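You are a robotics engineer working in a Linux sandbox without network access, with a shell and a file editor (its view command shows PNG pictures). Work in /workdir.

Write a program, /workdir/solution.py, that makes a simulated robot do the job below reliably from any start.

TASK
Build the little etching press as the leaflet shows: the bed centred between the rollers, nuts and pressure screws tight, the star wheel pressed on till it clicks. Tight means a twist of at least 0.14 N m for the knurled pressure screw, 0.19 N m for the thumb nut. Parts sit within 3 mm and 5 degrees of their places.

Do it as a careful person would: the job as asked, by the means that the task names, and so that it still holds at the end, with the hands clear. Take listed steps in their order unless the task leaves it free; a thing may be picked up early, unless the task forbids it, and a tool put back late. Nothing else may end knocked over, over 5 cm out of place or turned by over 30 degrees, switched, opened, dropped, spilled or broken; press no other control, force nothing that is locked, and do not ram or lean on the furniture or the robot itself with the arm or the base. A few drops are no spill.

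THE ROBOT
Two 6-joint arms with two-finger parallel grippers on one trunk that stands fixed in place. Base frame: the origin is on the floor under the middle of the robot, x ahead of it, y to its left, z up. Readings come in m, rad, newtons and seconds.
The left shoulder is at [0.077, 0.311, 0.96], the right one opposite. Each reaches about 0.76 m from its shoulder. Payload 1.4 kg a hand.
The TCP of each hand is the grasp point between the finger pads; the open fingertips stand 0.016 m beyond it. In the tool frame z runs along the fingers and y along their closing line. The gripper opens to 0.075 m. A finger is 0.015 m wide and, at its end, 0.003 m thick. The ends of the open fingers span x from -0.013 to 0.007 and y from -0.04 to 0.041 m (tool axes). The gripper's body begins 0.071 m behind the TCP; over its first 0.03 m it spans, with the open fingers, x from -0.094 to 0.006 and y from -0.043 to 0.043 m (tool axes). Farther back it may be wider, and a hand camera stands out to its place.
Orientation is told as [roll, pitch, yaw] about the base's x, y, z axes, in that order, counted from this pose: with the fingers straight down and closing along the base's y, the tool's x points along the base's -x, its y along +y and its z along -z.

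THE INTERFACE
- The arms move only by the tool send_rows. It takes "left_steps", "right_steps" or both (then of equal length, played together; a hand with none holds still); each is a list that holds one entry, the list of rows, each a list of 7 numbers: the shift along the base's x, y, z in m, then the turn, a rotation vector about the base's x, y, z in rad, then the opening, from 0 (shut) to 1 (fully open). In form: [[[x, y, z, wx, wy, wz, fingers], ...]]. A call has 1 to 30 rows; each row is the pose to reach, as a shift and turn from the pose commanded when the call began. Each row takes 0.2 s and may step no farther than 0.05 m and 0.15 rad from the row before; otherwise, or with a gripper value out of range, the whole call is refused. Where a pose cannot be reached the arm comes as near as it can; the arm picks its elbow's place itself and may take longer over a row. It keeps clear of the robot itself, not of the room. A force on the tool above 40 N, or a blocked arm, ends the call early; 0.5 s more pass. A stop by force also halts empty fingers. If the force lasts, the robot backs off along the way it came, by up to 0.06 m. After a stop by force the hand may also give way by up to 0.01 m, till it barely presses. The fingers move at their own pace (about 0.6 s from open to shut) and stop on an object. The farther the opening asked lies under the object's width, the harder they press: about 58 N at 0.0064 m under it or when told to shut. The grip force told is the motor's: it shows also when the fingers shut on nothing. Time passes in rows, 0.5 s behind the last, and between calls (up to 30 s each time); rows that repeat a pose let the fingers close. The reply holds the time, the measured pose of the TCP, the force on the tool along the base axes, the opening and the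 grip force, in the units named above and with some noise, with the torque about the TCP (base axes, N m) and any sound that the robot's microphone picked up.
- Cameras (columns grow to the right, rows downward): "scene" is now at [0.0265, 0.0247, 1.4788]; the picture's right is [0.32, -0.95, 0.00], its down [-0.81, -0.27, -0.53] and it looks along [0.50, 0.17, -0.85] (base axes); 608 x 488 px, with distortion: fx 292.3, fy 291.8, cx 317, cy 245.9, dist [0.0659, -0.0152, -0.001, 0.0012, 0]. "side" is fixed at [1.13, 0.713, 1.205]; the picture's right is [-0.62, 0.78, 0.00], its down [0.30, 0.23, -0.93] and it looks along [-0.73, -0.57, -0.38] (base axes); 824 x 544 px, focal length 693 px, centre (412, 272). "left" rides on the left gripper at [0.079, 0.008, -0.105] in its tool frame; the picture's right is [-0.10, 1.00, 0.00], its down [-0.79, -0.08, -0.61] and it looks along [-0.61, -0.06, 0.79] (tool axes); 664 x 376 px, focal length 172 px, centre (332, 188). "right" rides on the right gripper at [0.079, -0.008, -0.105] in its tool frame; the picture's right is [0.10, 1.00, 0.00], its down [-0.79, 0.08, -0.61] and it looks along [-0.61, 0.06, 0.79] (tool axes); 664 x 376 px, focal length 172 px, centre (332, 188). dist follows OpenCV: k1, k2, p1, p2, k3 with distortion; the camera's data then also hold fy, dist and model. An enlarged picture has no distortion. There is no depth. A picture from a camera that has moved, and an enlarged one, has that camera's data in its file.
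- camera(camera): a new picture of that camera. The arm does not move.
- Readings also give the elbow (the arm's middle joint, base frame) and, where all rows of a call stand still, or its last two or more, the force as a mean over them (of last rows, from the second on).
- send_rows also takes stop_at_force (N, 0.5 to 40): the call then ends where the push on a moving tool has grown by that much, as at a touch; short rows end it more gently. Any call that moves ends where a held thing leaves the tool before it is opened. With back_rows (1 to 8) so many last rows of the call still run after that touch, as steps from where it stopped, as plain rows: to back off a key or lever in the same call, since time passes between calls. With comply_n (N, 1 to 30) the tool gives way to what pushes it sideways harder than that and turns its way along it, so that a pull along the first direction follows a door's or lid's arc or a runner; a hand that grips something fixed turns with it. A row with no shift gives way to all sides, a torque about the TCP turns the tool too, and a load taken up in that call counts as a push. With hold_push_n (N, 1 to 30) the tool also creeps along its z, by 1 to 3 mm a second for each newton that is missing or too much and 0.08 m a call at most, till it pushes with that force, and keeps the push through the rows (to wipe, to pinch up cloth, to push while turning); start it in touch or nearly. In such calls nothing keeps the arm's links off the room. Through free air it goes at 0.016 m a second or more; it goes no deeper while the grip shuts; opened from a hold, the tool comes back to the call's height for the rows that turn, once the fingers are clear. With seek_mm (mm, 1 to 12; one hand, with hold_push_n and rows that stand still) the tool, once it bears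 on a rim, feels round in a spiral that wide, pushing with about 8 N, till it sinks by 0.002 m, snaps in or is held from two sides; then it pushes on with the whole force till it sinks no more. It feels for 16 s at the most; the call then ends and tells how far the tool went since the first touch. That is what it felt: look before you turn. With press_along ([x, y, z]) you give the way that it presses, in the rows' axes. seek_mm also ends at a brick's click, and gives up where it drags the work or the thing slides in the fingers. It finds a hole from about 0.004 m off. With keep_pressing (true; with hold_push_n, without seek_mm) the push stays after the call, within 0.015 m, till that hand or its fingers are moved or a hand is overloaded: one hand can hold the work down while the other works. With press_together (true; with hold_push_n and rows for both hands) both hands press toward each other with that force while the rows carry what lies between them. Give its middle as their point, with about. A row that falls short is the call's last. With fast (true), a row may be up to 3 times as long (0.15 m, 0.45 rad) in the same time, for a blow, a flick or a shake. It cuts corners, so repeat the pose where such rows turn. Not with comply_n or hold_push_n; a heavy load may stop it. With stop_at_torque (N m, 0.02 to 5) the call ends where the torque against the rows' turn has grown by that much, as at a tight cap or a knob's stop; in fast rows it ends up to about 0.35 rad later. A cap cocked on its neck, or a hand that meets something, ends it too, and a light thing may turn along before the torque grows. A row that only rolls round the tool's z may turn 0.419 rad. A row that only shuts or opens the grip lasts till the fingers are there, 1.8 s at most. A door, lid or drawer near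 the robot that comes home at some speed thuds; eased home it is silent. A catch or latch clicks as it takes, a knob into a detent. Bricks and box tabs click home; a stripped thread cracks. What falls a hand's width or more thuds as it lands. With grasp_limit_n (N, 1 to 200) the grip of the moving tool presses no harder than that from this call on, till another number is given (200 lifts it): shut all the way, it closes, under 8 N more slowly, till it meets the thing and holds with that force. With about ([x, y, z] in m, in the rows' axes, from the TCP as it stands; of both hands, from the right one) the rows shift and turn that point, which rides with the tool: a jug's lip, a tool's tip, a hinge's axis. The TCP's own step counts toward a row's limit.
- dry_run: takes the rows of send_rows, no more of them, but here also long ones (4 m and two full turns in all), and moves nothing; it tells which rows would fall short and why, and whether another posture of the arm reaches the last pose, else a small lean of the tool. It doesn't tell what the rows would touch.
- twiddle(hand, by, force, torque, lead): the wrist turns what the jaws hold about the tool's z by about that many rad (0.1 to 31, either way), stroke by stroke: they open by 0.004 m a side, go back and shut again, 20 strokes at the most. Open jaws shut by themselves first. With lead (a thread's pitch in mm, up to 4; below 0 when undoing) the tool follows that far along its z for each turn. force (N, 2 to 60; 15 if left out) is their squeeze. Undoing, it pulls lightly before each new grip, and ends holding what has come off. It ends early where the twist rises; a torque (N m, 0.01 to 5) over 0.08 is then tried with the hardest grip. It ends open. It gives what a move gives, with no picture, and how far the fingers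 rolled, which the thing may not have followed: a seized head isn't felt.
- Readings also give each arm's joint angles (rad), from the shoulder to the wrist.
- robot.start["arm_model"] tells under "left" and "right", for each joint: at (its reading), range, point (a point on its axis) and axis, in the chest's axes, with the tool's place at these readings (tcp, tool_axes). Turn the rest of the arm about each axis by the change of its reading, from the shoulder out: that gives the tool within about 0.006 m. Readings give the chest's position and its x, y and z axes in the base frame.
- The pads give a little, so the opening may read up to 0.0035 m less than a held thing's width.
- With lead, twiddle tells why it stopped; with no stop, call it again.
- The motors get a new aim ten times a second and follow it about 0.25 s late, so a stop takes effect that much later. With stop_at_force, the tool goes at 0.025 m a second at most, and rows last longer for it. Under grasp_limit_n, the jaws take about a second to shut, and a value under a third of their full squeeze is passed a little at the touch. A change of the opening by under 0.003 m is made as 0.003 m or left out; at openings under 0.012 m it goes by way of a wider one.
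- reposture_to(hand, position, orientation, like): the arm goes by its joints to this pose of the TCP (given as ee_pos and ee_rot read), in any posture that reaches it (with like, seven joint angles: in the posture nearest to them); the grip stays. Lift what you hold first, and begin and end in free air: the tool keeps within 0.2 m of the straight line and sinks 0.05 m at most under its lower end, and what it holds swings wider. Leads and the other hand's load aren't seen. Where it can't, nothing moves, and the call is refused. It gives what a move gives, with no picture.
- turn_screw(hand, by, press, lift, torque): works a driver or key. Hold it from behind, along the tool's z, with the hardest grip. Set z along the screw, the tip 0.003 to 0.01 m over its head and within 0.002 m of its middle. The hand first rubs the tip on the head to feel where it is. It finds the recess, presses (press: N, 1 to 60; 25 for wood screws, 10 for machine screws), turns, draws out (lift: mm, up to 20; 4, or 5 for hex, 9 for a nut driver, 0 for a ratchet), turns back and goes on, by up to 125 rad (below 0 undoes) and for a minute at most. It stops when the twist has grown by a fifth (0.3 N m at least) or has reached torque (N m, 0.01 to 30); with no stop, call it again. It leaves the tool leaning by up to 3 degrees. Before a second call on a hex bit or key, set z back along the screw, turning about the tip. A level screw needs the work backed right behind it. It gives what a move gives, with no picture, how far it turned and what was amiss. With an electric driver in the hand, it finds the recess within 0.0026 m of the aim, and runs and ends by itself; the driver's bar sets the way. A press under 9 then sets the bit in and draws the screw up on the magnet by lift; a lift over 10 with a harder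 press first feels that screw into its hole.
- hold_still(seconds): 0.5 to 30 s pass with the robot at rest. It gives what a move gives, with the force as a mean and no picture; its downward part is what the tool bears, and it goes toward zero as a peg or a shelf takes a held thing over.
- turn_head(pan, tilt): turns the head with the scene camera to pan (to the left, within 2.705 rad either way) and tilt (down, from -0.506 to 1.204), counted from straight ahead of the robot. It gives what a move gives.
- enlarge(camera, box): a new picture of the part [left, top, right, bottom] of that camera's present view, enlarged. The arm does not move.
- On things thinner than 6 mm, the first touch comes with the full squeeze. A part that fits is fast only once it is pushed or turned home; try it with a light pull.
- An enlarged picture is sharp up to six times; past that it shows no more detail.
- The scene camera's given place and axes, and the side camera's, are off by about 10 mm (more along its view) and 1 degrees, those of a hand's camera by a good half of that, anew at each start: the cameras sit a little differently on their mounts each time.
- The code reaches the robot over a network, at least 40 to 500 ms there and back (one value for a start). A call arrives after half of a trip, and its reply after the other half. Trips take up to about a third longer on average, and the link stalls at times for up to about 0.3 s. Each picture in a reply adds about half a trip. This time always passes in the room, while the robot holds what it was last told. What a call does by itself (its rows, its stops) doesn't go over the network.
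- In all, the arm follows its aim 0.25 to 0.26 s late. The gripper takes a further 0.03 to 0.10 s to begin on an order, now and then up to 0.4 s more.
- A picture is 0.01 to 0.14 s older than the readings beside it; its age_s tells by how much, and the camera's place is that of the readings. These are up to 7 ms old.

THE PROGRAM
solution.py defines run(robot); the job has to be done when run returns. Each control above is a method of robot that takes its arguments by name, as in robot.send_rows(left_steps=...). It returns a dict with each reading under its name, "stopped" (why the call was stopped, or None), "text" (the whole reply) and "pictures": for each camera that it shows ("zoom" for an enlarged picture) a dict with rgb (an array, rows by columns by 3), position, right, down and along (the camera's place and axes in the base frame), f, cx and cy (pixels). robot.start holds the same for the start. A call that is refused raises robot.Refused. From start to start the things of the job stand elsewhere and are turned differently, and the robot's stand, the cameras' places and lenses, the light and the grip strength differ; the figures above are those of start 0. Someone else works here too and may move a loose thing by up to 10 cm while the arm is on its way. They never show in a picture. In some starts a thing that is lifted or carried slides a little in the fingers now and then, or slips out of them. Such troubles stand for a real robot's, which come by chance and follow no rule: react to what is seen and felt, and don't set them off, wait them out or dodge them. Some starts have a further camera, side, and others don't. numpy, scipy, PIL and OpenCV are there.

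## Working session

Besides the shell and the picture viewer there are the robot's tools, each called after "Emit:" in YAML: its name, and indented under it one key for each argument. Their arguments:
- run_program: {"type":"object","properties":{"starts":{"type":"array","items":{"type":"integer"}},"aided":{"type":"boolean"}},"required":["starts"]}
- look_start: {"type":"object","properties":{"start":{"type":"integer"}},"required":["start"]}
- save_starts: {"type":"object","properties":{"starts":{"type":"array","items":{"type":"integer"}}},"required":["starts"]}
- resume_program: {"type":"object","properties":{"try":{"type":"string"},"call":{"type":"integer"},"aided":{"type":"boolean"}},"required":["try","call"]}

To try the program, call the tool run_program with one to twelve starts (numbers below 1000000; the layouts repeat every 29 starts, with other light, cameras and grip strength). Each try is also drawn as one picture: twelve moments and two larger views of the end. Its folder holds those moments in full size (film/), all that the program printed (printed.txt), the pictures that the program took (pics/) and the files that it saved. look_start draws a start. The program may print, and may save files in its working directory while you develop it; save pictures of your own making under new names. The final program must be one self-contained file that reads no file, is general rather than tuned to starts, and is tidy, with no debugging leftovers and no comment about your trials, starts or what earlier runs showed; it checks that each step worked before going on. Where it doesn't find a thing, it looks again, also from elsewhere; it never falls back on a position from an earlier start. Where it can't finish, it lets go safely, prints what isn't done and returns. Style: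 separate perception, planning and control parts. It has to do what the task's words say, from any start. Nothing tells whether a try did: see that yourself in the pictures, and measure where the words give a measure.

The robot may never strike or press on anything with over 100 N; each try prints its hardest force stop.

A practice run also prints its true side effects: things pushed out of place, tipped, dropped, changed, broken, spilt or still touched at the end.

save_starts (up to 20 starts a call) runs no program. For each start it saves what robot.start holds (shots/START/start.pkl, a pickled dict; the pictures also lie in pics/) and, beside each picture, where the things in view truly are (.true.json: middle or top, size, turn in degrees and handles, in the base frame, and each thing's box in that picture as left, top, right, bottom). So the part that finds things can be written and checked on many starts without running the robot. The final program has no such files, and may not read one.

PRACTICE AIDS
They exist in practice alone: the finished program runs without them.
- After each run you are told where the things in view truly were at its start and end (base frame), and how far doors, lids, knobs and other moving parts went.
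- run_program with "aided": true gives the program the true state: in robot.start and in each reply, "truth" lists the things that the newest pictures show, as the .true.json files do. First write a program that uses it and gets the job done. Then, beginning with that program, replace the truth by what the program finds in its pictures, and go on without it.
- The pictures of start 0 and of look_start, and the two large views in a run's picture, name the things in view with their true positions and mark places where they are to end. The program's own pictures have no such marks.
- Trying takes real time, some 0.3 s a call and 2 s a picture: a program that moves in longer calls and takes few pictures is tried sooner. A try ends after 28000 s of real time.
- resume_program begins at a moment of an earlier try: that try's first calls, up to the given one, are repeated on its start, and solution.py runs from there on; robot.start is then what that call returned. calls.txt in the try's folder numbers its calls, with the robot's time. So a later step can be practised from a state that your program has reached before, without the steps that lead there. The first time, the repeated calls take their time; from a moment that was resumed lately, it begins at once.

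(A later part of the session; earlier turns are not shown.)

View /workdir/dev/v/a.png

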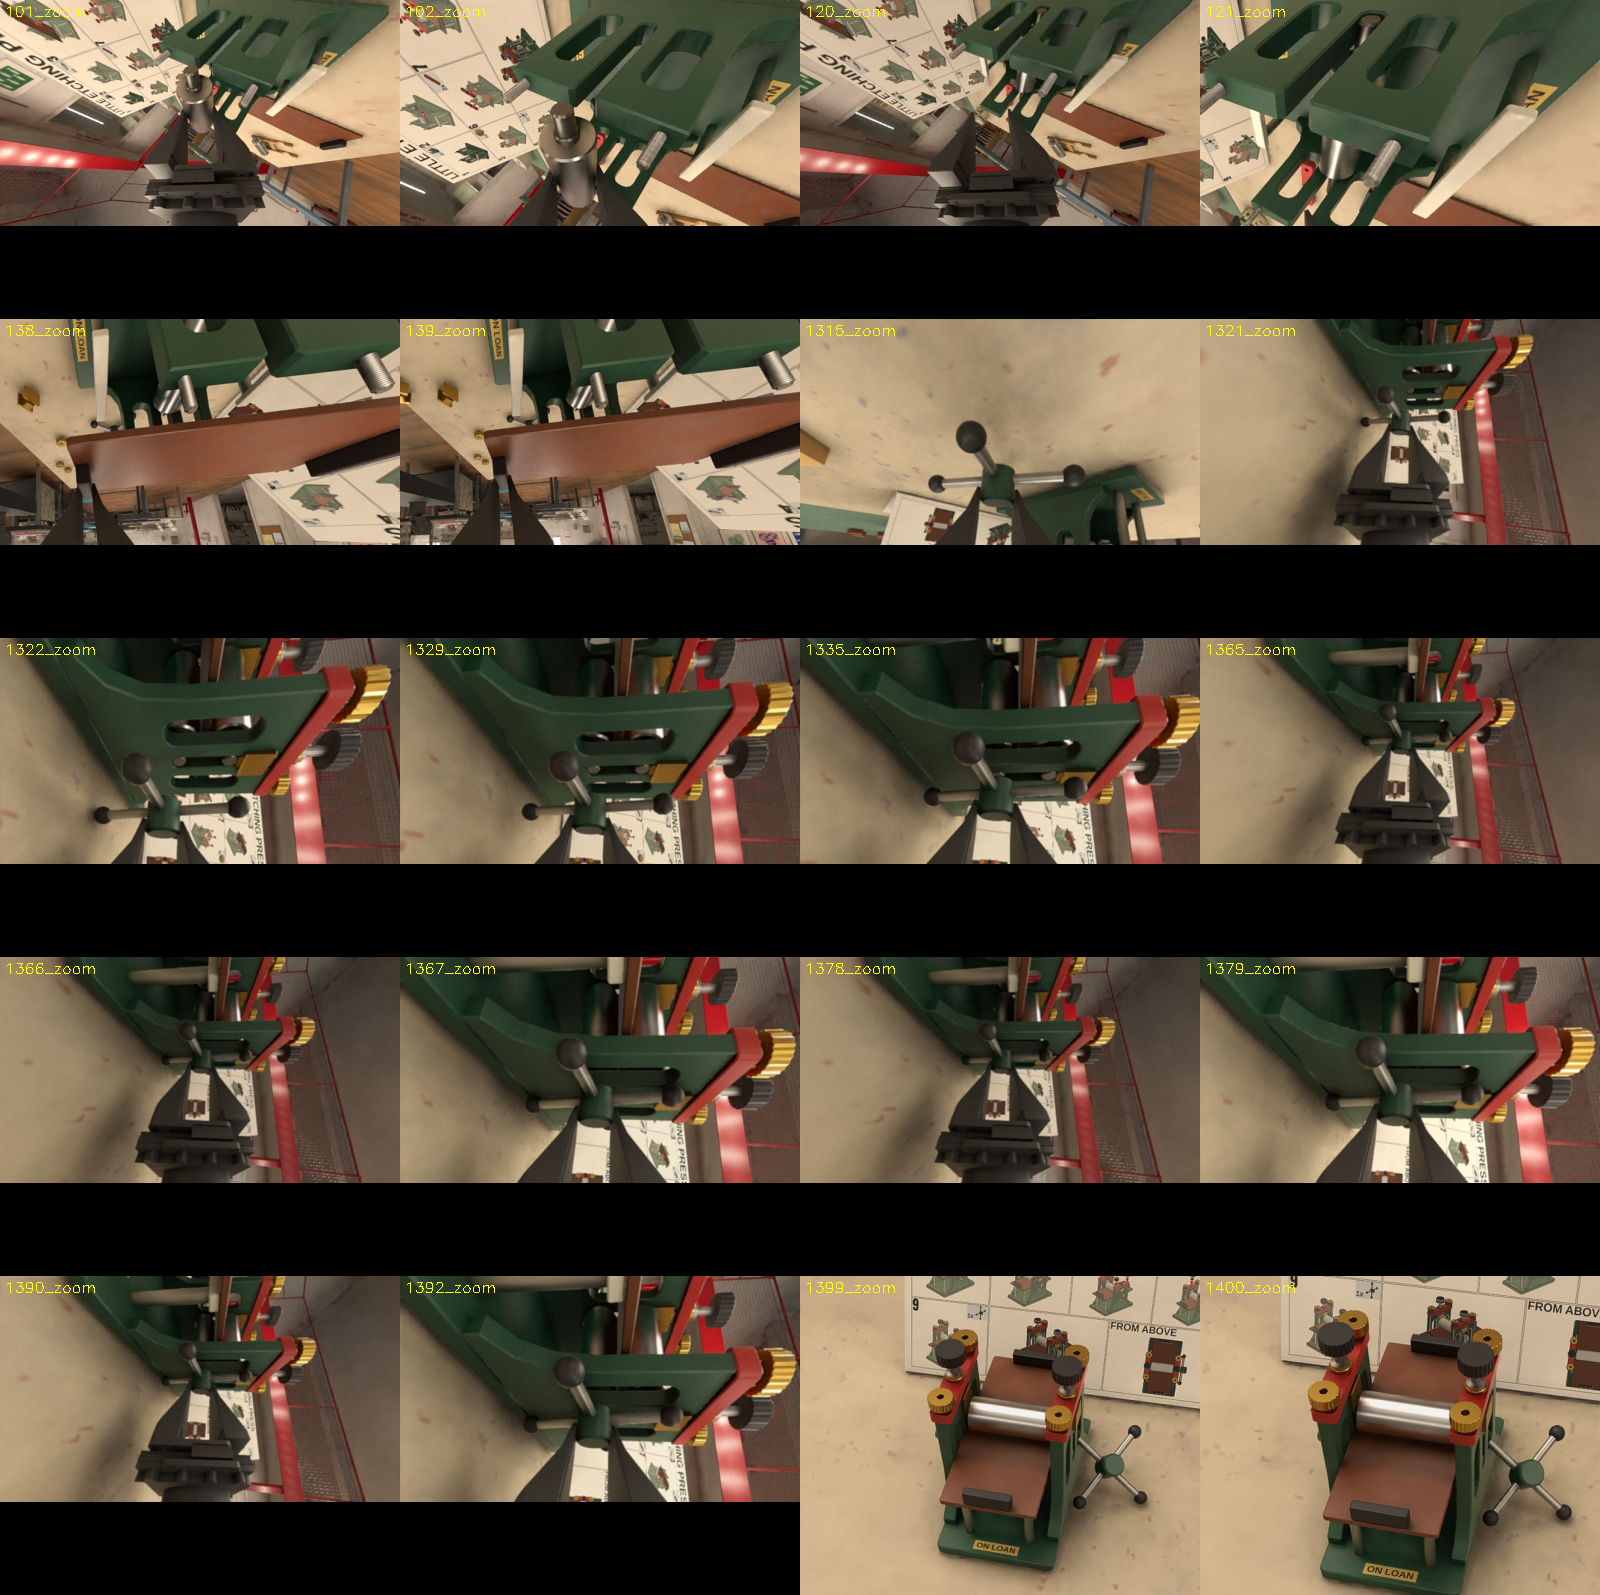

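```bash
cd /workdir; cat dev/harness.py; cat src/d_edges.py; ls dev | tr '\n' ' '
```

```text
"""dev only: logging of fits, state snapshots for resume_program"""
import core,os,pickle,io,time,json,sys
from core import *
LOG=[None];N=[0];T0=time.time();ROBOT=[None]
def log(*a):
    if a==(None,): return
    if LOG[0] is None: LOG[0]=open('log.txt','a')
    r=ROBOT[0]
    print(f'[{r.calls if r else 0:4d} {r.t if r else 0:6.1f} {time.time()-T0:4.0f}]',*[np.round(x,2).tolist() if isinstance(x,np.ndarray) else f'{x:.3f}' if isinstance(x,float) else x for x in a],file=LOG[0],flush=True)
core.log=log
SEEN={}
def watch(T):
    for t in T:
        if t['name'] in ('press stand','press bed'):
            v=np.r_[np.array(t['centre'])*1000,t['yaw']];o=SEEN.get(t['name'])
            if (o is None or np.abs(v-o).max()>1.5) and (t['name']=='press stand' or abs(v[2]-841)<2): log('MOVED',t['name'],v);SEEN[t['name']]=v
class Abort(BaseException): pass
class Counted:
    def __init__(s,r,calls=0): s._r=r;s.calls=calls;s.t=r.start.get('time_s',0);s.start=r.start;s.Refused=r.Refused;s.truth=r.start.get('truth')
    def __getattr__(s,n):
        f=getattr(s._r,n)
        def g(**k):
            out=f(**k);s.calls+=1;s.t=out.get('time_s',s.t)
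            if out.get('truth') is not None: s.truth=out['truth'];watch(s.truth)
            for key in out:
                if 'out of reach' in key: log('SHORT',key[:5],out[key])
            if out.get('stopped'): log('STOP',out['stopped'])
            for l in out.get('text','').split('\n') if n!='enlarge' else ():
                if l and not l.startswith(('left','right','time_s','chest','head pan')) and not out.get('stopped'): log('TEXT',l[:200])
            odd=[k for k in out if not k.startswith(('left','right','time_s','chest','head pan','text','pictures','stopped','truth'))]
            return out
        return g
def save(shot,mesh,placed,screen,tag,fit=None):
    os.makedirs('ov',exist_ok=True);N[0]+=1
    im=draw(shot,mesh,placed,screen);cv2.putText(im,tag,(4,im.shape[0]-8),0,.6,(255,255,255),2)
    cv2.imwrite(f'ov/{N[0]:04d}.jpg',im,[1,88]);return N[0]
_track=Eyes.track
def track(s,shot,mesh,predict,play,screen,sure=SURE):
    before=predict(s.calibration.state);f=_track(s,shot,mesh,predict,play,screen,sure)
    tag=f'{shot.name} {f.score:.2f} n{f.count} f{shot.f:.0f}'
    log('track',save(shot,mesh,f.placed,screen,tag),tag,'innov',(pose_twist(inverse(before)@f.placed)*1000).round(1),'resid',(pose_twist(inverse(predict(s.calibration.state))@f.placed)*1000).round(1));return f
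Eyes.track=track
_lying=Eyes.lying
def lying(s,shot,kind,rest,guesses,radius,without=(),*a,**k):
    r=_lying(s,shot,kind,rest,guesses,radius,without,*a,**k)
    if (shot.f>1000 or shot.name!='scene') and (r.score>.45 or len(guesses)<4 and not rest.turn.any()):
        tag=f'{shot.name} {kind.name} r{norm(rest.turn)/DEG:.0f} {r.score:.2f} e{r.evidence:.0f} f{shot.f:.0f}'
        log('lying',save(shot,kind.mesh,inverse(shot.camera)@r.at,shot.screen(s.bench,kind,r.at,without),tag),tag,(r.at[:3,3]*1000).round(1),'%.1f'%(yaw_of(r.at)/DEG))
    return r
Eyes.lying=lying
KINDS={k.name:k for k in PARTS+(STAND,HOLDER,CRADLE)}
SEATS=[s for g in LEAFLET for s in g]
def snapshot(obj,name):
    if name=='mishap': name+=str(ROBOT[0].calls);MISHAPS.append(len(obj.done))
    class P(pickle.Pickler):
        def persistent_id(s,o): return 'robot' if isinstance(o,Counted) else o.name if isinstance(o,Kind) else 'seat%d'%SEATS.index(o) if isinstance(o,Seat) else None
    with open(f'state_{name}.pkl','wb') as f: P(f).dump((ROBOT[0].calls,obj))
    log('SNAPSHOT',name,'call',ROBOT[0].calls)
    if MISHAPS.count(len(obj.done))>=4 or 'stop%s'%name in open('/workdir/dev/flags.txt').read().split(): raise Abort
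MISHAPS=[]
def restore(path):
    class U(pickle.Unpickler):
        def find_class(s,m,n): return getattr(ROBOT[0],'Refused',Mishap) if n=='Refused' else super().find_class(m,n)
        def persistent_load(s,i): return ROBOT[0] if i=='robot' else SEATS[int(i[4:])] if i.startswith('seat') else KINDS[i]
    calls,obj=U(open(path,'rb')).load()
    if ROBOT[0]: ROBOT[0].calls=calls
    return obj
def wrap_robot(r): ROBOT[0]=Counted(r);return ROBOT[0]
def start_number(): return int(os.getcwd().split('start')[-1].split('_')[0])
def compare(bench):
    from layouts import layout
    L=layout(start_number());S=[m for k,m in L if k is STAND][0];W=S@inverse(bench.stand)
    log('stand err',(pose_twist(inverse(S)@bench.stand)*1000).round(1))
    for k,m in L:
        c=[W@t.at for t in bench.things if t.kind is k]
        if k is STAND: continue
        if not c: log('MISSING',k.name,m[:3,3]);continue
        a=min(c,key=lambda a:norm(apply(a,k.middle)-apply(m,k.middle)));log(' ',k.name,((apply(a,k.middle)-apply(m,k.middle))*1000).round(1),'%.1f'%(wrap(yaw_of(a)-yaw_of(m),math.pi)/DEG))
_closely=Eyes.closely
def closely(s,shot,mesh,at,spread,screen,radius):
    fits=[];_r=core.refine
    def refine(*a,**k): fits.append(_r(*a,**k));return fits[-1]
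    core.refine=refine
    try: r=_closely(s,shot,mesh,at,spread,screen,radius)
    finally: core.refine=_r
    f=max(fits,key=lambda f:f.score);name=[k.name for k in KINDS.values() if k.mesh is mesh]
    tag=f'{shot.name} {name[0] if name else ""} {f.score:.2f} n{f.count} f{shot.f:.0f}'
    log('close',save(shot,mesh,f.placed if r is None else inverse(shot.camera)@r,screen,tag),tag,None if r is None else (pose_twist(inverse(at)@r)*1000).round(1));return r
Eyes.closely=closely
def resumed():
    """the snapshot named in /workdir/dev/resume.txt, if this run begins later than time 0"""
    if ROBOT[0].start.get('time_s',0)<1: return None
    path=open('/workdir/dev/resume.txt').read().strip();log('RESUME',path);return restore(path)
_follow=Arm.follow
def follow(s,postures,opening=None,lead=0.0,free=True,hold=1,**o):
    q0=s.q;r=_follow(s,postures,opening,lead,free,hold,**o);f=lambda v:' '.join('%5.0f'%x for x in v*1000)
    with open('moves.txt','a') as F: print(ROBOT[0].calls,s.hand[0],len(postures),int(free),'q',f(s.q),'| step',f(postures[-1]-q0),'| err',f(s.q-postures[-1]),'| bias',f(s.bias),file=F)
    return r
Arm.follow=follow

def truth(w,arm,seat,tag):
    r=ROBOT[0]
    if r.start.get('truth') is None and r.truth is None or tag not in open('/workdir/dev/flags.txt').read().split(): return
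    at=w.bench.stand@seat.at;w.eyes.shot_of(arm,seat.kind,at,.012)
    T=[t for t in (r.truth or []) if seat.kind.name.split()[-1] in t['name'] and norm(np.array(t['centre'])-apply(at,seat.kind.middle))<.04 and 'holder' not in t['name']]
    log('TRUTH',tag,[(t['centre'],t['yaw'],t['tilt']) for t in T],'F',arm.force,'M',arm.moment,'w %.4f'%arm.width,arm.reply[arm.hand+'_grasp_force'])
core.truth=truth

def rel(arm,seat,turn,stand,h=0): return (pose_twist(inverse(stand@seat.at@shift(z=h))@arm.tool@arm.grip@inverse(turn))*1000).round(1)
core.rel=rel

core.snapshot=snapshot;core.compare=compare
def main(robot):
    robot=wrap_robot(robot);old=resumed()
    if old is not None:
        def init(s,r): s.__dict__.update(old.__dict__)
        core.Builder.__init__=init
    try:
        if 'exp' in open('/workdir/dev/flags.txt').read().split():
            import exp;return exp.main(old)
        core.run(robot)
    except Abort: log('ABORT')
    except Exception:
        import traceback;log(traceback.format_exc());raise
# ======================================================================================
# Perception: pictures, and fitting a mesh to the edges in them
# ======================================================================================
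class View:
    """A picture without distortion and the pose that its camera is said to have."""

    def __init__(self, picture):
        self.rgb = np.ascontiguousarray(picture["rgb"])
        self.f, self.centre = float(picture["f"]), np.array([picture["cx"], picture["cy"]], float) - 0.5
        axes = np.column_stack([picture["right"], picture["down"], picture["along"]])
        self.told = pose(Rotation.from_matrix(axes).as_matrix(), picture["position"])
        self.size = np.array(self.rgb.shape[1::-1])
        self._tones = {}

    def tones(self, blur):
        """The picture on a scale that gives dark and light parts a like contrast."""
        if blur not in self._tones:
            smooth = cv2.GaussianBlur(self.rgb.astype(np.float32), (0, 0), blur)
            self._tones[blur] = np.log(smooth + 30)
        return self._tones[blur]

    def project(self, points):
        return points[..., :2] / np.maximum(points[..., 2:], 1e-3) * self.f + self.centre

    def rays(self, pixels):
        xy = (np.asarray(pixels, float) - self.centre) / self.f
        return np.concatenate([xy, np.ones(xy.shape[:-1] + (1,))], -1)

    def holds(self, pixels, border=0):
        return ((pixels >= border) & (pixels <= self.size - 1 - border)).all(-1)


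def hidden(points, mesh, slack=0.0008):
    """Which points lie behind the mesh; both are given in the camera's frame."""
    front = ((mesh.normals * mesh.corners[:, 0]).sum(1) < 0) & (mesh.corners[:, :, 2].max(1) > 0.005)
    a, b, c = mesh.corners[front].transpose(1, 0, 2)
    volume = (np.cross(a, b) * c).sum(1)
    solid = np.abs(volume) > 1e-14
    a, b, c, volume, signs = a[solid], b[solid], c[solid], volume[solid, None], mesh.signs[front][solid]
    nearer = (points * (1 - slack / np.linalg.norm(points, axis=1, keepdims=True)) + [3e-6, 2e-6, 0])
    nearer = nearer.astype(np.float32)
    u, v, w = (nearer @ (np.cross(p, q) / volume).astype(np.float32).T for p, q in ((b, c), (c, a), (a, b)))
    return ((u > 0) & (v > 0) & (w > 0) & (u + v + w > 1)) @ signs.astype(np.float32) > 0.5


class Outline:
    """Points on the visible edges of a mesh at a pose in the camera's frame."""

    def __init__(self, view, mesh, placed, screen=None, most=500):
        local = mesh.at(placed)
        sight = local.ends.mean(1)
        facing = -(local.sides * sight[:, None]).sum(2) / np.linalg.norm(sight, axis=1, keepdims=True)
        rim = (facing[:, 0] > 0) != (facing[:, 1] > 0)
        shown = np.flatnonzero((rim | (mesh.sharp & (facing.min(1) > 0))) & (local.ends[:, :, 2].min(1) > 0.02))
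        pixels = view.project(local.ends[shown])
        inside = ((pixels.max(1) > 0) & (pixels.min(1) < view.size)).all(1)
        shown, pixels = shown[inside], pixels[inside]
        lengths = np.minimum(np.linalg.norm(pixels[:, 1] - pixels[:, 0], axis=1), 1500)
        run = np.r_[0, np.cumsum(lengths)]
        solid = local if screen is None else join(local, screen)
        spacing = max(3.0, run[-1] / (6 * most))
        marks = np.arange(spacing / 2, run[-1], spacing)
        k = np.searchsorted(run, marks, side="right") - 1
        share = ((marks - run[k]) / lengths[k])[:, None]
        ends = mesh.ends[shown[k]]
        points = ends[:, 0] + share * (ends[:, 1] - ends[:, 0])
        seen = apply(placed, points)
        keep = np.flatnonzero(view.holds(view.project(seen), 4))
        keep = keep[::max(1, len(keep) // (2 * most))]
        keep = keep[~hidden(seen[keep], solid)]
        along = (pixels[k, 1] - pixels[k, 0])[keep] / lengths[k][keep, None]
        self.points, self.across = points[keep], np.c_[-along[:, 1], along[:, 0]]
        self.pixels = view.project(seen[keep])

    def __len__(self):
        return len(self.points)


EDGE_FAINT, EDGE_CLEAR, MESH_ACCURACY = 0.012, 0.06, 0.00016


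def edge_profiles(view, pixels, across, span, blur):
    """How fast the tone and the colour change along each point's normal, at offsets -span .. span."""
    offsets = np.arange(-span - 1, span + 2, dtype=np.float32)
    grid = pixels[:, None] + across[:, None] * offsets[:, None]
    along = np.c_[across[:, 1], -across[:, 0]][:, None]
    tones = sum(cv2.remap(view.tones(blur), (grid + s * along).astype(np.float32), None, cv2.INTER_LINEAR,
                          borderMode=cv2.BORDER_REPLICATE) for s in (-1.5, 0, 1.5)) / 3
    return [np.linalg.norm(c[:, 2:] - c[:, :-2], axis=2) / 2 for c in (tones, np.exp(tones))]


def nearest_edges(view, pixels, across, reach):
    """For each point the offset of the likeliest edge about reach pixels around it, and its clearness.

    Tones choose the edge; colours, which don't draw it to its dark side, tell just where it is."""
    span = int(2.5 * reach + 2)
    strength, change = edge_profiles(view, pixels, across, span, 0.9 if reach < 5 else 1.4)
    here, offsets = strength[:, 1:-1], np.arange(-span + 1, span)
    peak = (here >= strength[:, :-2]) & (here > strength[:, 2:]) & (here > EDGE_FAINT)
    clearness = peak * here / (here + EDGE_CLEAR)
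    best = (clearness * np.exp(-0.5 * (offsets / reach) ** 2)).argmax(1)
    rows = np.arange(len(best))
    before, top, after = (change[rows, best + k] for k in range(3))
    fine = np.clip(0.5 * (before - after) / np.minimum(before - 2 * top + after, -1e-6), -1, 1)
    return offsets[best] + fine, clearness[rows, best]


class Fit:
    """A pose in the camera's frame, how well the picture bears it out, and how firmly it is fixed."""

    def __init__(self, placed, score=0.0, count=0, information=None):
        self.placed, self.score, self.count, self.information = placed, score, count, information

    def evidence(self, chance=0.3):
        """How many more points lie on edges than would by chance."""
        return (self.score - chance) * self.count


def refine(view, mesh, placed, screen=None, reaches=(6, 3, 2, 1.5), prior=None, most=500):
    """Draws the pose to the picture's edges. prior is a pose and the information (6 x 6) about it."""
    centre, belief = prior or (placed, np.diag(1 / np.array([0.03] * 3 + [0.3] * 3) ** 2))
    for reach in reaches:
        outline = Outline(view, mesh, placed, screen, most)
        if len(outline) < 12:
            return Fit(placed)
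        offsets, clearness = nearest_edges(view, outline.pixels, outline.across, reach)
        goal = (outline.pixels * outline.across).sum(1) + offsets
        noise = max(0.4 * reach, 0.6) * math.sqrt(max(len(outline) / 40, 1))
        for _ in range(3):
            seen = apply(placed, outline.points)
            miss = goal - (view.project(seen) * outline.across).sum(1)
            slope = np.c_[outline.across, -(outline.across * seen[:, :2]).sum(1) / seen[:, 2]]
            slope = (slope * view.f / seen[:, 2:]) @ placed[:3, :3]
            jacobian = np.c_[slope, np.cross(outline.points, slope)]
            weighted = jacobian.T * (clearness / (1 + (miss / (0.6 * reach)) ** 2) / noise ** 2)
            information = weighted @ jacobian
            pull = weighted @ miss + belief @ pose_twist(inverse(placed) @ centre)
            placed = placed @ twist_pose(np.linalg.solve(information + belief, pull))
    tolerance = np.maximum(1.0, MESH_ACCURACY * view.f / seen[:, 2])
    agreement = np.minimum(clearness / 0.35, 1) * np.exp(-0.5 * (miss / tolerance) ** 2)
    return Fit(placed, float(agreement.mean()), len(outline), information)


def oriented_edges(view, step):
    """Eight maps, shrunk by step, of how clear an edge of each direction is at each place."""
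    key = ("oriented", step)
    if key not in view._tones:
        tones = view.tones(max(0.9, 0.45 * step))[::step, ::step]
        dx, dy = (cv2.Sobel(tones, -1, i, 1 - i, ksize=3) / 8 for i in (1, 0))
        xx, xy, yy = (dx * dx).sum(2), (dx * dy).sum(2), (dy * dy).sum(2)
        strength, direction = np.sqrt(xx + yy), 0.5 * np.arctan2(2 * xy, xx - yy)
        clearness = strength ** 2 / (strength ** 2 + EDGE_CLEAR ** 2)
        view._tones[key] = np.stack([clearness * (np.cos(direction - k * math.pi / 8) ** 6 - 0.2)
                                     for k in range(8)])
    return view._tones[key]


def slide(view, mesh, placed, radius, screen=None):
    """The best sideways shift of a pose, within radius pixels, and its score."""
    outline = Outline(view, mesh, placed, screen, 120)
    if len(outline) < 12:
        return placed, -1.0
    extent = np.ptp(outline.pixels, axis=0).max()
    step = int(np.clip(extent / 70, 1, 4))
    span = int(radius / step) + 1
    maps = np.pad(oriented_edges(view, step), ((0, 0), (span, span + 1), (span, span + 1)))
    bins = np.round(np.arctan2(outline.across[:, 1], outline.across[:, 0]) * 8 / math.pi).astype(int) % 8
    cells = np.round(outline.pixels / step).astype(int)
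    total = sum(maps[k, v:v + 2 * span + 1, u:u + 2 * span + 1] for k, (u, v) in zip(bins, cells)) / len(outline)
    v, u = np.unravel_index(total.argmax(), total.shape)
    middle = outline.pixels.mean(0)
    before, after = view.rays([middle, middle + step * np.array([u - span, v - span])])
    return pose(rot(turn_onto(before, after))) @ placed, float(total.max())


def search(view, mesh, guesses, radius, screen=None, prior=None, tries=3):
    """The best fit from several guesses, each of which may be radius metres off sideways.

    prior, if given, makes a prior for refine from a pose."""
    slid = sorted((slide(view, mesh, g, radius * view.f / g[2, 3], screen) for g in guesses), key=lambda s: -s[1])
    fits = [refine(view, mesh, placed, screen, (6, 4, 3, 2, 1.5, 1.5), prior and prior(placed))
            for placed, _ in slid[:tries]]
    return max(fits, key=Fit.evidence)
__pycache__ core.py dry.pkl e1.py e2.py e3.py e4.py ed.py entered.pkl exp.py exp_drop.py f1.py f2.py final_049.py final_060.py final_062.py flags.txt h1.py h2.py h3.py harness.py kin0.py kin_data.pkl layouts.py lg.sh lib0.py m1.py m10.py m11.py m12.py m2.py m3.py m4.py m5.py m6.py m7.py m8.py m9.py make.py mont.py n1.py n2.py n3.py n4.py n5.py off.py ov.py ovm.py p1.py p10.py p2.py p3.py p4.py p5.py p6.py p7.py p8.py p9.py pfit.py plot.py q1.py q2.py r1.py r2.py r3.py resume.txt shapes_p.py show.py slips.py st.py st2.py stub.py t1.py t10.py t11.py t12.py t13.py t14.py t15.py t2.py t3.py t4.py t5.py t6.py t7.py t8.py t9.py t_143.py t_bed.py t_flip.py t_gap.py t_pic.py t_pull.py t_route.py top.py tw.py v vis.py 
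```

```bash
cd /workdir; cat src/f_bench.py src/e_calibration.py; cat runs/062_start187/pics/069_zoom.json | tr -d ' \n'
```

```text
# ======================================================================================
# Perception: what is on the table
# ======================================================================================
class Thing:
    """A part at a pose. Once it is fitted to the press the pose counts from the stand."""

    def __init__(self, kind, at, fitted=False, rest=None):
        self.kind, self.at, self.fitted, self.carried, self.rest = kind, at, fitted, False, rest or kind.rests[0]

    @property
    def fallen(self):
        return self.rest.turn.any()

    @property
    def alike(self):
        """The turns that make no difference to a grasp. A fallen wheel is taken by a spoke."""
        return turns(4) if self.kind is WHEEL and self.fallen else self.kind.alike


class Bench:
    """What is believed to be where."""

    def __init__(self, calibration):
        self.calibration, self.things, self.ground = calibration, [], np.zeros((0, 2), np.float32)

    def note_ground(self):
        """Wherever things lie there is table; so there is between them."""
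        feet = [apply(at, kind.bounds)[:, :2] for kind, at in self.placed()]
        self.ground = cv2.convexHull(np.concatenate([self.ground] + feet).astype(np.float32))[:, 0]

    def depths(self, points):
        """How far inside the known piece of table the points lie."""
        return np.array([cv2.pointPolygonTest(self.ground, (float(x), float(y)), True) for x, y, _ in points])

    @property
    def stand(self):
        return self.calibration.stand()

    @property
    def table(self):
        return self.stand[2, 3]

    def fitted(self):
        return [t for t in self.things if t.fitted]

    def occupant(self, seat):
        near = max(0.02, seat.kind.radius)
        return next((t for t in self.fitted() if t.kind is seat.kind and apart(t.at, seat.at)[0] < near), None)

    def press(self, without=()):
        """The stand with the parts on it as one kind. Of the parts only the bridges, which sit firm, show edges."""
        parts = [(t.kind.mesh if t.kind is BRIDGE else t.kind.mesh.without_edges()).at(t.at)
                 for t in self.fitted() if t not in without]
        return Kind(STAND.name, 1, join(STAND.mesh, *parts), STAND.solids, [])

    def loose(self, kind):
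        return [t for t in self.things if t.kind is kind and not t.fitted]

    def lacking(self):
        return [kind for kind in PARTS if sum(t.kind is kind for t in self.things) < kind.count]

    def placed(self, without=()):
        """The kind and the pose of everything but the things named and those in a hand."""
        stand = self.stand
        rest = [(t.kind, stand @ t.at if t.fitted else t.at) for t in self.things
                if t not in without and not t.carried]
        return rest if STAND in without else [(STAND, stand)] + rest

    def room(self, without=()):
        solids = [solid for kind, at in self.placed(without) for solid in placed_solids(kind, at)]
        return Room(self.table, solids + TRUNK)

    def screen(self, camera, centre, radius, without=()):
        """In a camera's frame, the meshes that may hide some of a ball."""
        back, sight = inverse(camera), centre - camera[:3, 3]
        meshes = []
        for kind, at in self.placed(without):
            middle = apply(at, kind.middle) - camera[:3, 3]
            share = np.clip(middle @ sight / (sight @ sight), 0, 1)
            if norm(middle - share * sight) < kind.radius + share * radius:
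                meshes.append(kind.mesh.without_edges().at(back @ at))
        return meshes


class Sketch(Bench):
    """A bench as it might be."""
    stand = None

    def __init__(self, bench, stand, things):
        super().__init__(None)
        self.stand, self.things, self.ground = stand, things, bench.ground


def ground_colour(pixels):
    """The table's colour, from pixels of which the lighter half mostly shows it."""
    return np.median(pixels[pixels.sum(1) >= np.median(pixels.sum(1))], 0) * 0.96


def colour_masks(rgb, table_colour):
    """The pixels of each of the kit's colours, told by how they differ from the table's."""
    red, green, blue = np.log((cv2.GaussianBlur(rgb, (0, 0), 0.8) + 5.0) / (table_colour + 5.0)).transpose(2, 0, 1)
    warm, cool, light = red - green, blue - green, (red + green + blue) / 3
    return {"green": (warm < -0.18) & (light < -0.2),
            "brown": (warm > 0.12) & (warm < 0.36) & (np.abs(cool) < 0.11) & (light < -0.18),
            "red": (warm > 0.45) & (cool > -0.12),
            "brass": (cool < -0.42) & (warm < 0.35),
            "black": (light < -0.72) & (np.abs(warm) < 0.17) & (cool > np.where(light < -1.6, -0.12, 0.03)),
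            "steel": (cool > 0.085) & (warm < -0.02) & (light > -0.05)}


def within_reach(points):
    return (points[..., 0] > 0.15) & np.any(
        [np.linalg.norm(points[..., :2] - shoulder_of(hand)[:2], axis=-1) < 0.76 for hand in HANDS], 0)


class Shot(View):
    """A view with its camera's best known pose and, in the camera's frame, the meshes that ride before it."""

    def __init__(self, picture, name, calibration, near=()):
        super().__init__(picture)
        self.name, self.near = name, list(near)
        self.camera = calibration.camera(name, self.told)

    def cast(self, pixels, height):
        """Where the pixels' rays meet a level plane."""
        rays = self.rays(pixels) @ self.camera[:3, :3].T
        return self.camera[:3, 3] + rays * (height - self.camera[2, 3]) / np.minimum(rays[..., 2:], -0.02)

    def pixels(self, points):
        return self.project(apply(inverse(self.camera), points))

    def slid_to(self, at, height, most):
        """A pose shifted along the line of sight, which is measured worst, till it is up to most nearer to a height."""
        height = np.clip(height, at[2, 3] - most, at[2, 3] + most)
        return pose(at[:3, :3], self.cast(self.pixels(at[:3, 3]), height))

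    def screen(self, bench, kind, at, without):
        meshes = self.near + bench.screen(self.camera, apply(at, kind.middle), kind.radius, without)
        return join(*meshes) if meshes else None

    def patches(self, table):
        """By colour, the middle pixel and the area in square metres of each patch within the arms' reach."""
        grid = np.stack(np.meshgrid(*map(np.arange, self.size)), -1)
        ground = self.cast(grid, table)
        inside = within_reach(ground)
        if inside.sum() < 100:
            return {}
        masks = colour_masks(self.rgb, ground_colour(self.rgb[inside]))
        found = {}
        for colour, mask in masks.items():
            joined = cv2.morphologyEx(np.uint8(mask & inside), cv2.MORPH_CLOSE, np.ones((3, 3), np.uint8))
            _, _, stats, middles = cv2.connectedComponentsWithStats(joined)
            ranges = np.linalg.norm(self.cast(middles, table) - self.camera[:3, 3], axis=1)
            found[colour] = list(zip(middles, stats[:, cv2.CC_STAT_AREA] * (ranges / self.f) ** 2))[1:]
        return found
# ======================================================================================
# Perception: where the arms and the cameras truly are
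# ======================================================================================
def variances(*spreads):
    return np.diag(np.concatenate([np.ravel(s) for s in spreads]) ** 2)


JOINT_SPREAD, MOUNT_SPREAD = [0.008, 0.012, 0.015, 0.06, 0.025, 0.06], [0.006, 0.006, 0.013] + [0.012] * 3
ARM_SPREAD = JOINT_SPREAD + MOUNT_SPREAD + [0.003] * 3 + [0.015] * 3
FINGER_PLAY = variances([0.0003] * 3, [0.004] * 3)
USUAL_TABLE_HEIGHT = 0.75
CAMERA_PLAY = {"scene": variances([0.0002] * 3, [0.0004] * 3), "hand": variances([0.0008] * 3, [0.003] * 3)}


class Calibration:
    """A Kalman filter over the errors of both arms and of the three cameras, and over the stand's pose."""
    SLOTS = {"left": slice(0, 18), "right": slice(18, 36), "scene": slice(36, 42), "stand": slice(42, 46)}

    def __init__(self, start):
        self.mounts = {hand: inverse(read_pose(start, hand)) @ View(start["pictures"][hand]).told for hand in HANDS}
        self.state = np.r_[np.zeros(44), USUAL_TABLE_HEIGHT, 0]
        self.covariance = variances(ARM_SPREAD, ARM_SPREAD, [0.01, 0.01, 0.022], [0.018] * 3, np.zeros(4))

    def _slot(self, name, state):
        return (self.state if state is None else state)[self.SLOTS[name]]

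    def chain(self, hand, state=None):
        errors = self._slot(hand, state)
        return Chain(hand, errors[:6].copy(), errors[12:])

    def mount(self, hand, state=None):
        return self.mounts[hand] @ twist_pose(self._slot(hand, state)[6:12])

    def posture(self, hand, told):
        """The joint readings that go with the pose told for a hand's camera."""
        return joint_angles(hand, told @ inverse(self.mounts[hand]))

    def camera(self, name, told, state=None):
        if name == "scene":
            return told @ twist_pose(self._slot(name, state))
        return self.chain(name, state).tool(self.posture(name, told)) @ self.mount(name, state)

    def stand(self, state=None):
        return flat_pose(*self._slot("stand", state))

    def doubt_stand(self, spreads, at=None):
        """Widens what is believed of the stand's x, y, z and yaw, about a new pose if one is given."""
        slot = self.SLOTS["stand"]
        if at is not None:
            self.state[slot] = np.r_[at[:3, 3], wrap(yaw_of(at), math.pi)]
        self.covariance[slot, slot] += variances(spreads)

    def pin_stand(self):
        """Takes the stand's present pose as the frame that all later errors are counted in."""
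        slot, p = self.SLOTS["stand"], self.covariance
        self.covariance = p - p[:, slot] @ np.linalg.pinv(p[slot, slot]) @ p[slot]

    def foresee(self, predict, play, state=None):
        """The pose in a camera's frame that predict makes of the state, its slopes and its covariance."""
        state = self.state if state is None else state
        placed = predict(state)
        back = inverse(placed)
        changes = np.array([back @ predict(state + 1e-6 * e) for e in np.eye(len(state))]) / 1e-6
        slopes = changes[:, (0, 1, 2, 2, 0, 1), (3, 3, 3, 1, 2, 0)].T
        return placed, slopes, slopes @ self.covariance @ slopes.T + adjoint(back) @ play @ adjoint(back).T

    def absorb(self, predict, play, fit):
        """Takes in a fit that was made under the prior from foresee."""
        state = self.state
        for _ in range(3):
            placed, slopes, spread = self.foresee(predict, play, state)
            gain = self.covariance @ slopes.T @ np.linalg.inv(spread)
            state = self.state + gain @ (pose_twist(inverse(placed) @ fit.placed) + slopes @ (state - self.state))
        left = np.linalg.inv(np.linalg.inv(spread) + fit.information)
        self.state, self.covariance = state, self.covariance - gain @ (spread - left) @ gain.T
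{"position":[0.0314,0.0077,1.4801],"right":[0.099,-0.9951,0.0],"down":[-0.8372,-0.0833,-0.5405],"along":[0.5379,0.0535,-0.8413],"f":1438.7,"cx":1003.3,"cy":296.9,"age_s":0.05}
```

```bash
cd /workdir; cp -r src src_062; cp dev/stub.py solution.py; echo "released stop1" > dev/flags.txt; cat solution.py dev/lg.sh dev/core.py dev/ed.py
```

```text
import sys; sys.path.insert(0,'/workdir/dev')
import harness
def run(robot): harness.main(robot)
#!/bin/bash
# lg.sh RUN START regex : compact log lines
d=$(ls -d /workdir/runs/$(printf %03d $((10#$1)))_start$2 | head -1)
sed 's/^\[ *\([0-9]*\) *\([0-9]*\)[.0-9]* *[0-9]*\]/\1 \2s/' $d/log.txt | grep -E "${3:-.}" | cut -c1-${4:-170}
import glob as _g
for _f in ['_head']+sorted(__import__('os').path.basename(f)[:-3] for f in _g.glob('/workdir/src/[a-z]_*.py')):
    exec(compile(open(f'/workdir/src/{_f}.py').read(),f'/workdir/src/{_f}.py','exec'))
def draw(view,mesh,placed,screen=None,im=None,col=(0,255,255),scale=1):
    if im is None: im=cv2.resize(view.rgb[...,::-1],None,fx=scale,fy=scale,interpolation=cv2.INTER_CUBIC)
    scale=im.shape[1]/view.size[0]
    o=Outline(view,mesh,placed,screen,1500)
    for u,v in (o.pixels+.5)*scale-.5: cv2.circle(im,(int(u*16),int(v*16)),8,col,-1,cv2.LINE_AA,4)
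    return im
def sub(f,a,b,n=1):
    p=f'/workdir/src/{f}.py' if not f.endswith('.py') else f
    s=open(p).read();assert s.count(a)>=1,('MISSING',f,a);assert n==0 or s.count(a)==n,(f,a,s.count(a));open(p,'w').write(s.replace(a,b))
def block(f,start,end,b):
    """replace from the text start up to (not including) the text end"""
    p=f'/workdir/src/{f}.py' if not f.endswith('.py') else f
    s=open(p).read();assert s.count(start)==1,(f,start,s.count(start));i=s.index(start);j=len(s) if end is None else s.index(end,i+1)
    open(p,'w').write(s[:i]+b+s[j:])
```

Emit:
run_program:
  starts: [187]

```text
start 187: the program ran to its end; ended at 195 s after 117 calls; force stops 0; side effects: none; picture: runs/063_start187/film.png
truly, at the start (base frame, m): press stand middle [0.619, 0.142, 0.825], turned -96.0 degrees; long drive roller middle [0.427, 0.456, 0.765], turned 48.0 degrees; short pressure roller middle [0.48, 0.511, 0.765], turned -152.0 degrees; press bed middle [0.492, 0.306, 0.751], turned -95.0 degrees; bearing block middle [0.419, 0.088, 0.754], turned 30.0 degrees; bridge middle [0.682, 0.534, 0.748], turned 78.0 degrees; bearing block middle [0.35, 0.111, 0.754], turned -119.0 degrees; bridge middle [0.703, 0.327, 0.748], turned -2.0 degrees; knurled pressure screw middle [0.67, -0.199, 0.768], turned -58.0 degrees; thumb nut middle [0.427, -0.046, 0.747], turned -72.0 degrees; thumb nut middle [0.379, -0.169, 0.747], turned -10.0 degrees; knurled pressure screw middle [0.701, -0.25, 0.768], turned -58.0 degrees; thumb nut middle [0.47, -0.279, 0.747], turned -107.0 degrees; thumb nut middle [0.391, -0.218, 0.747], turned -80.0 degrees; star wheel middle [0.552, -0.042, 0.754], turned -41.0 degrees; roller cradle middle [0.45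, 0.488, 0.747], turned -53.0 degrees
truly, at the end (base frame, m): press stand middle [0.619, 0.142, 0.825], turned -96.0 degrees; long drive roller middle [0.619, 0.132, 0.812], turned -6.0 degrees; short pressure roller middle [0.48, 0.511, 0.765], turned 38.0 degrees; press bed middle [0.492, 0.306, 0.751], turned -95.0 degrees; bearing block middle [0.419, 0.088, 0.754], turned 30.0 degrees; bridge middle [0.682, 0.534, 0.748], turned 78.0 degrees; bearing block middle [0.35, 0.111, 0.754], turned -119.0 degrees; bridge middle [0.703, 0.327, 0.748], turned -2.0 degrees; knurled pressure screw middle [0.67, -0.199, 0.768], turned -58.0 degrees; thumb nut middle [0.427, -0.046, 0.747], turned -72.0 degrees; thumb nut middle [0.379, -0.169, 0.747], turned -10.0 degrees; knurled pressure screw middle [0.701, -0.25, 0.768], turned -58.0 degrees; thumb nut middle [0.47, -0.279, 0.747], turned -107.0 degrees; thumb nut middle [0.391, -0.218, 0.747], turned -80.0 degrees; star wheel middle [0.552, -0.042, 0.754], turned -41.0 degrees; leaflet middle [0.873, 0.101, 0.873], turned -94.0 degrees
```

```bash
cd /workdir; dev/lg.sh 63 187 'roller|which|TRANSFER' 150; echo; grep -h "which" runs/0[56]*/log.txt | sed 's/.*which//' | python -c "
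import sys,ast,numpy as np
R=[ast.literal_eval(l.strip()) for l in sys.stdin]
D=[r for r in R if np.argmax(r)<2];P=[r for r in R if np.argmax(r)>=2]
print(len(D),len(P))
m=sorted((max(r[:2])-max(r[2:]+[min(r[:2])]),r) for r in D);print(m[:14],np.median([x[0] for x in m]))
m=sorted((max(r[2:])-max(r[:2]),r) for r in P);print(m[:14],np.median([x[0] for x in m]))
"; sed -n 1,62p runs/062_start187/calls.txt | tail -30 | tr '\n' ';'
```

```text
54 85s lying 28 scene long drive roller r0 0.86 e129 f1436 [429.6, 461.3, 764.9] 37.0
54 85s lying 29 scene short pressure roller r0 0.81 e103 f1436 [429.7, 461.3, 764.8] 36.9
54 85s lying 30 scene long drive roller r0 0.87 e130 f1436 [430.1, 461.8, 764.0] 37.0
54 85s lying 31 scene long drive roller r0 0.71 e83 f1436 [430.4, 461.9, 763.6] -143.2
54 85s lying 32 scene short pressure roller r0 0.81 e103 f1436 [430.2, 461.9, 763.8] 37.0
54 85s lying 33 scene short pressure roller r0 0.81 e101 f1436 [430.3, 462.0, 763.7] -143.0
54 85s which [130, 83, 103, 101]
54 85s ADDED long drive roller [430.1, 461.78, 764.03] [0.0, 0.0, 0.0] 0.865
57 85s lying 36 scene long drive roller r0 0.70 e77 f1436 [490.6, 507.3, 764.4] -142.9
57 85s lying 37 scene short pressure roller r0 0.83 e103 f1436 [490.5, 507.2, 764.6] 37.2
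57 85s lying 38 scene long drive roller r0 0.71 e79 f1436 [491.3, 508.1, 763.3] 37.4
57 85s lying 39 scene long drive roller r0 0.71 e80 f1436 [491.3, 507.9, 763.5] -142.8
57 85s lying 40 scene short pressure roller r0 0.83 e104 f1436 [491.1, 507.8, 763.7] 37.2
57 85s lying 41 scene short pressure roller r0 0.84 e105 f1436 [491.2, 507.9, 763.5] -142.7
57 85s which [79, 80, 104, 105]
57 85s ADDED short pressure roller [491.2, 507.94, 763.49] [0.0, 0.0, 0.0] 0.839
68 85s lying 58 scene roller cradle r0 0.86 e89 f1436 [458.9, 482.9, 740.5] -142.8
68 85s   long drive roller [3.1, 1.8, -2.4] 0.1
68 85s   short pressure roller [3.7, 2.8, -3.0] 0.4
68 85s   roller cradle [1.5, 0.7, -1.0] 0.3
68 85s TRANSFER long drive roller left 1.108  None tilt 26.031
70 116s lying 59 left long drive roller r0 0.82 e115 f285 [428.0, 461.3, 768.4] 36.7
72 118s close 60 left long drive roller 0.82 n361 f324 [0.4, 1.9, -0.1, 9.4, 0.1, 4.9]
74 121s close 61 left long drive roller 0.79 n376 f324 [0.1, 0.8, 0.3, 8.5, 0.1, 1.4]
78 128s close 62 left long drive roller 0.81 n357 f320 [-0.0, -0.7, 0.5, 6.7, -1.3, 14.9]
81 133s close 64 left long drive roller 0.78 n294 f262 [0.1, -0.0, -0.1, -6.6, 1.3, 13.4]
88 144s close 66 left long drive roller 0.78 n310 f278 [0.1, -0.2, -0.1, -6.0, -0.4, 14.3]
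95 155s close 68 left long drive roller 0.76 n348 f320 [0.1, 0.2, 0.1, -4.5, -0.5, 14.8]
102 165s close 70 left long drive roller 0.73 n344 f308 [0.1, -0.2, -0.1, -2.7, -1.5, 15.3]
117 193s close 73 left long drive roller 0.83 n183 f334 [0.4, 1.5, 0.3, 1.0, 4.2, 1.4]
117 193s DONE long drive roller [0.0, 0.0]

75 75
[(10, [58, 93, 83, 83]), (11, [170, 151, 158, 159]), (12, [103, 69, 91, 89]), (14, [106, 68, 85, 92]), (14, [106, 75, 91, 92]), (15, [89, 55, 74, 71]), (15, [102, 58, 87, 86]), (16, [115, 84, 99, 97]), (16, [132, 84, 115, 116]), (17, [110, 73, 93, 89]), (17, [124, 83, 107, 105]), (18, [89, 52, 71, 71]), (18, [102, 64, 83, 84]), (18, [104, 64, 86, 84])] 22.0
[(17, [74, 81, 97, 98]), (18, [68, 64, 86, 86]), (18, [71, 68, 88, 89]), (18, [72, 81, 99, 98]), (18, [77, 82, 100, 100]), (19, [63, 63, 82, 81]), (19, [71, 67, 90, 86]), (19, [72, 67, 87, 91]), (19, [74, 71, 93, 88]), (19, [74, 78, 97, 96]), (19, [78, 70, 96, 97]), (19, [80, 70, 99, 98]), (19, [91, 84, 110, 109]), (20, [64, 63, 81, 84])] 23.0
33 61.1 s send_rows;34 61.5 s enlarge;35 62.1 s enlarge;36 65.2 s send_rows;37 65.6 s enlarge;38 66.2 s enlarge;39 69.5 s send_rows;40 69.9 s enlarge;41 70.5 s enlarge;42 73.2 s send_rows;43 73.6 s enlarge;44 74.2 s enlarge;45 77.5 s send_rows;46 77.8 s enlarge;47 78.5 s enlarge;48 84.8 s send_rows;49 85.2 s enlarge;50 85.9 s enlarge;51 86.4 s enlarge;52 87.0 s enlarge;53 94.0 s enlarge;54 94.9 s enlarge;55 95.8 s enlarge;56 96.8 s enlarge;57 98.1 s enlarge;58 98.9 s enlarge;59 99.8 s enlarge;60 100.7 s enlarge;61 102.8 s enlarge;62 103.6 s enlarge;
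```

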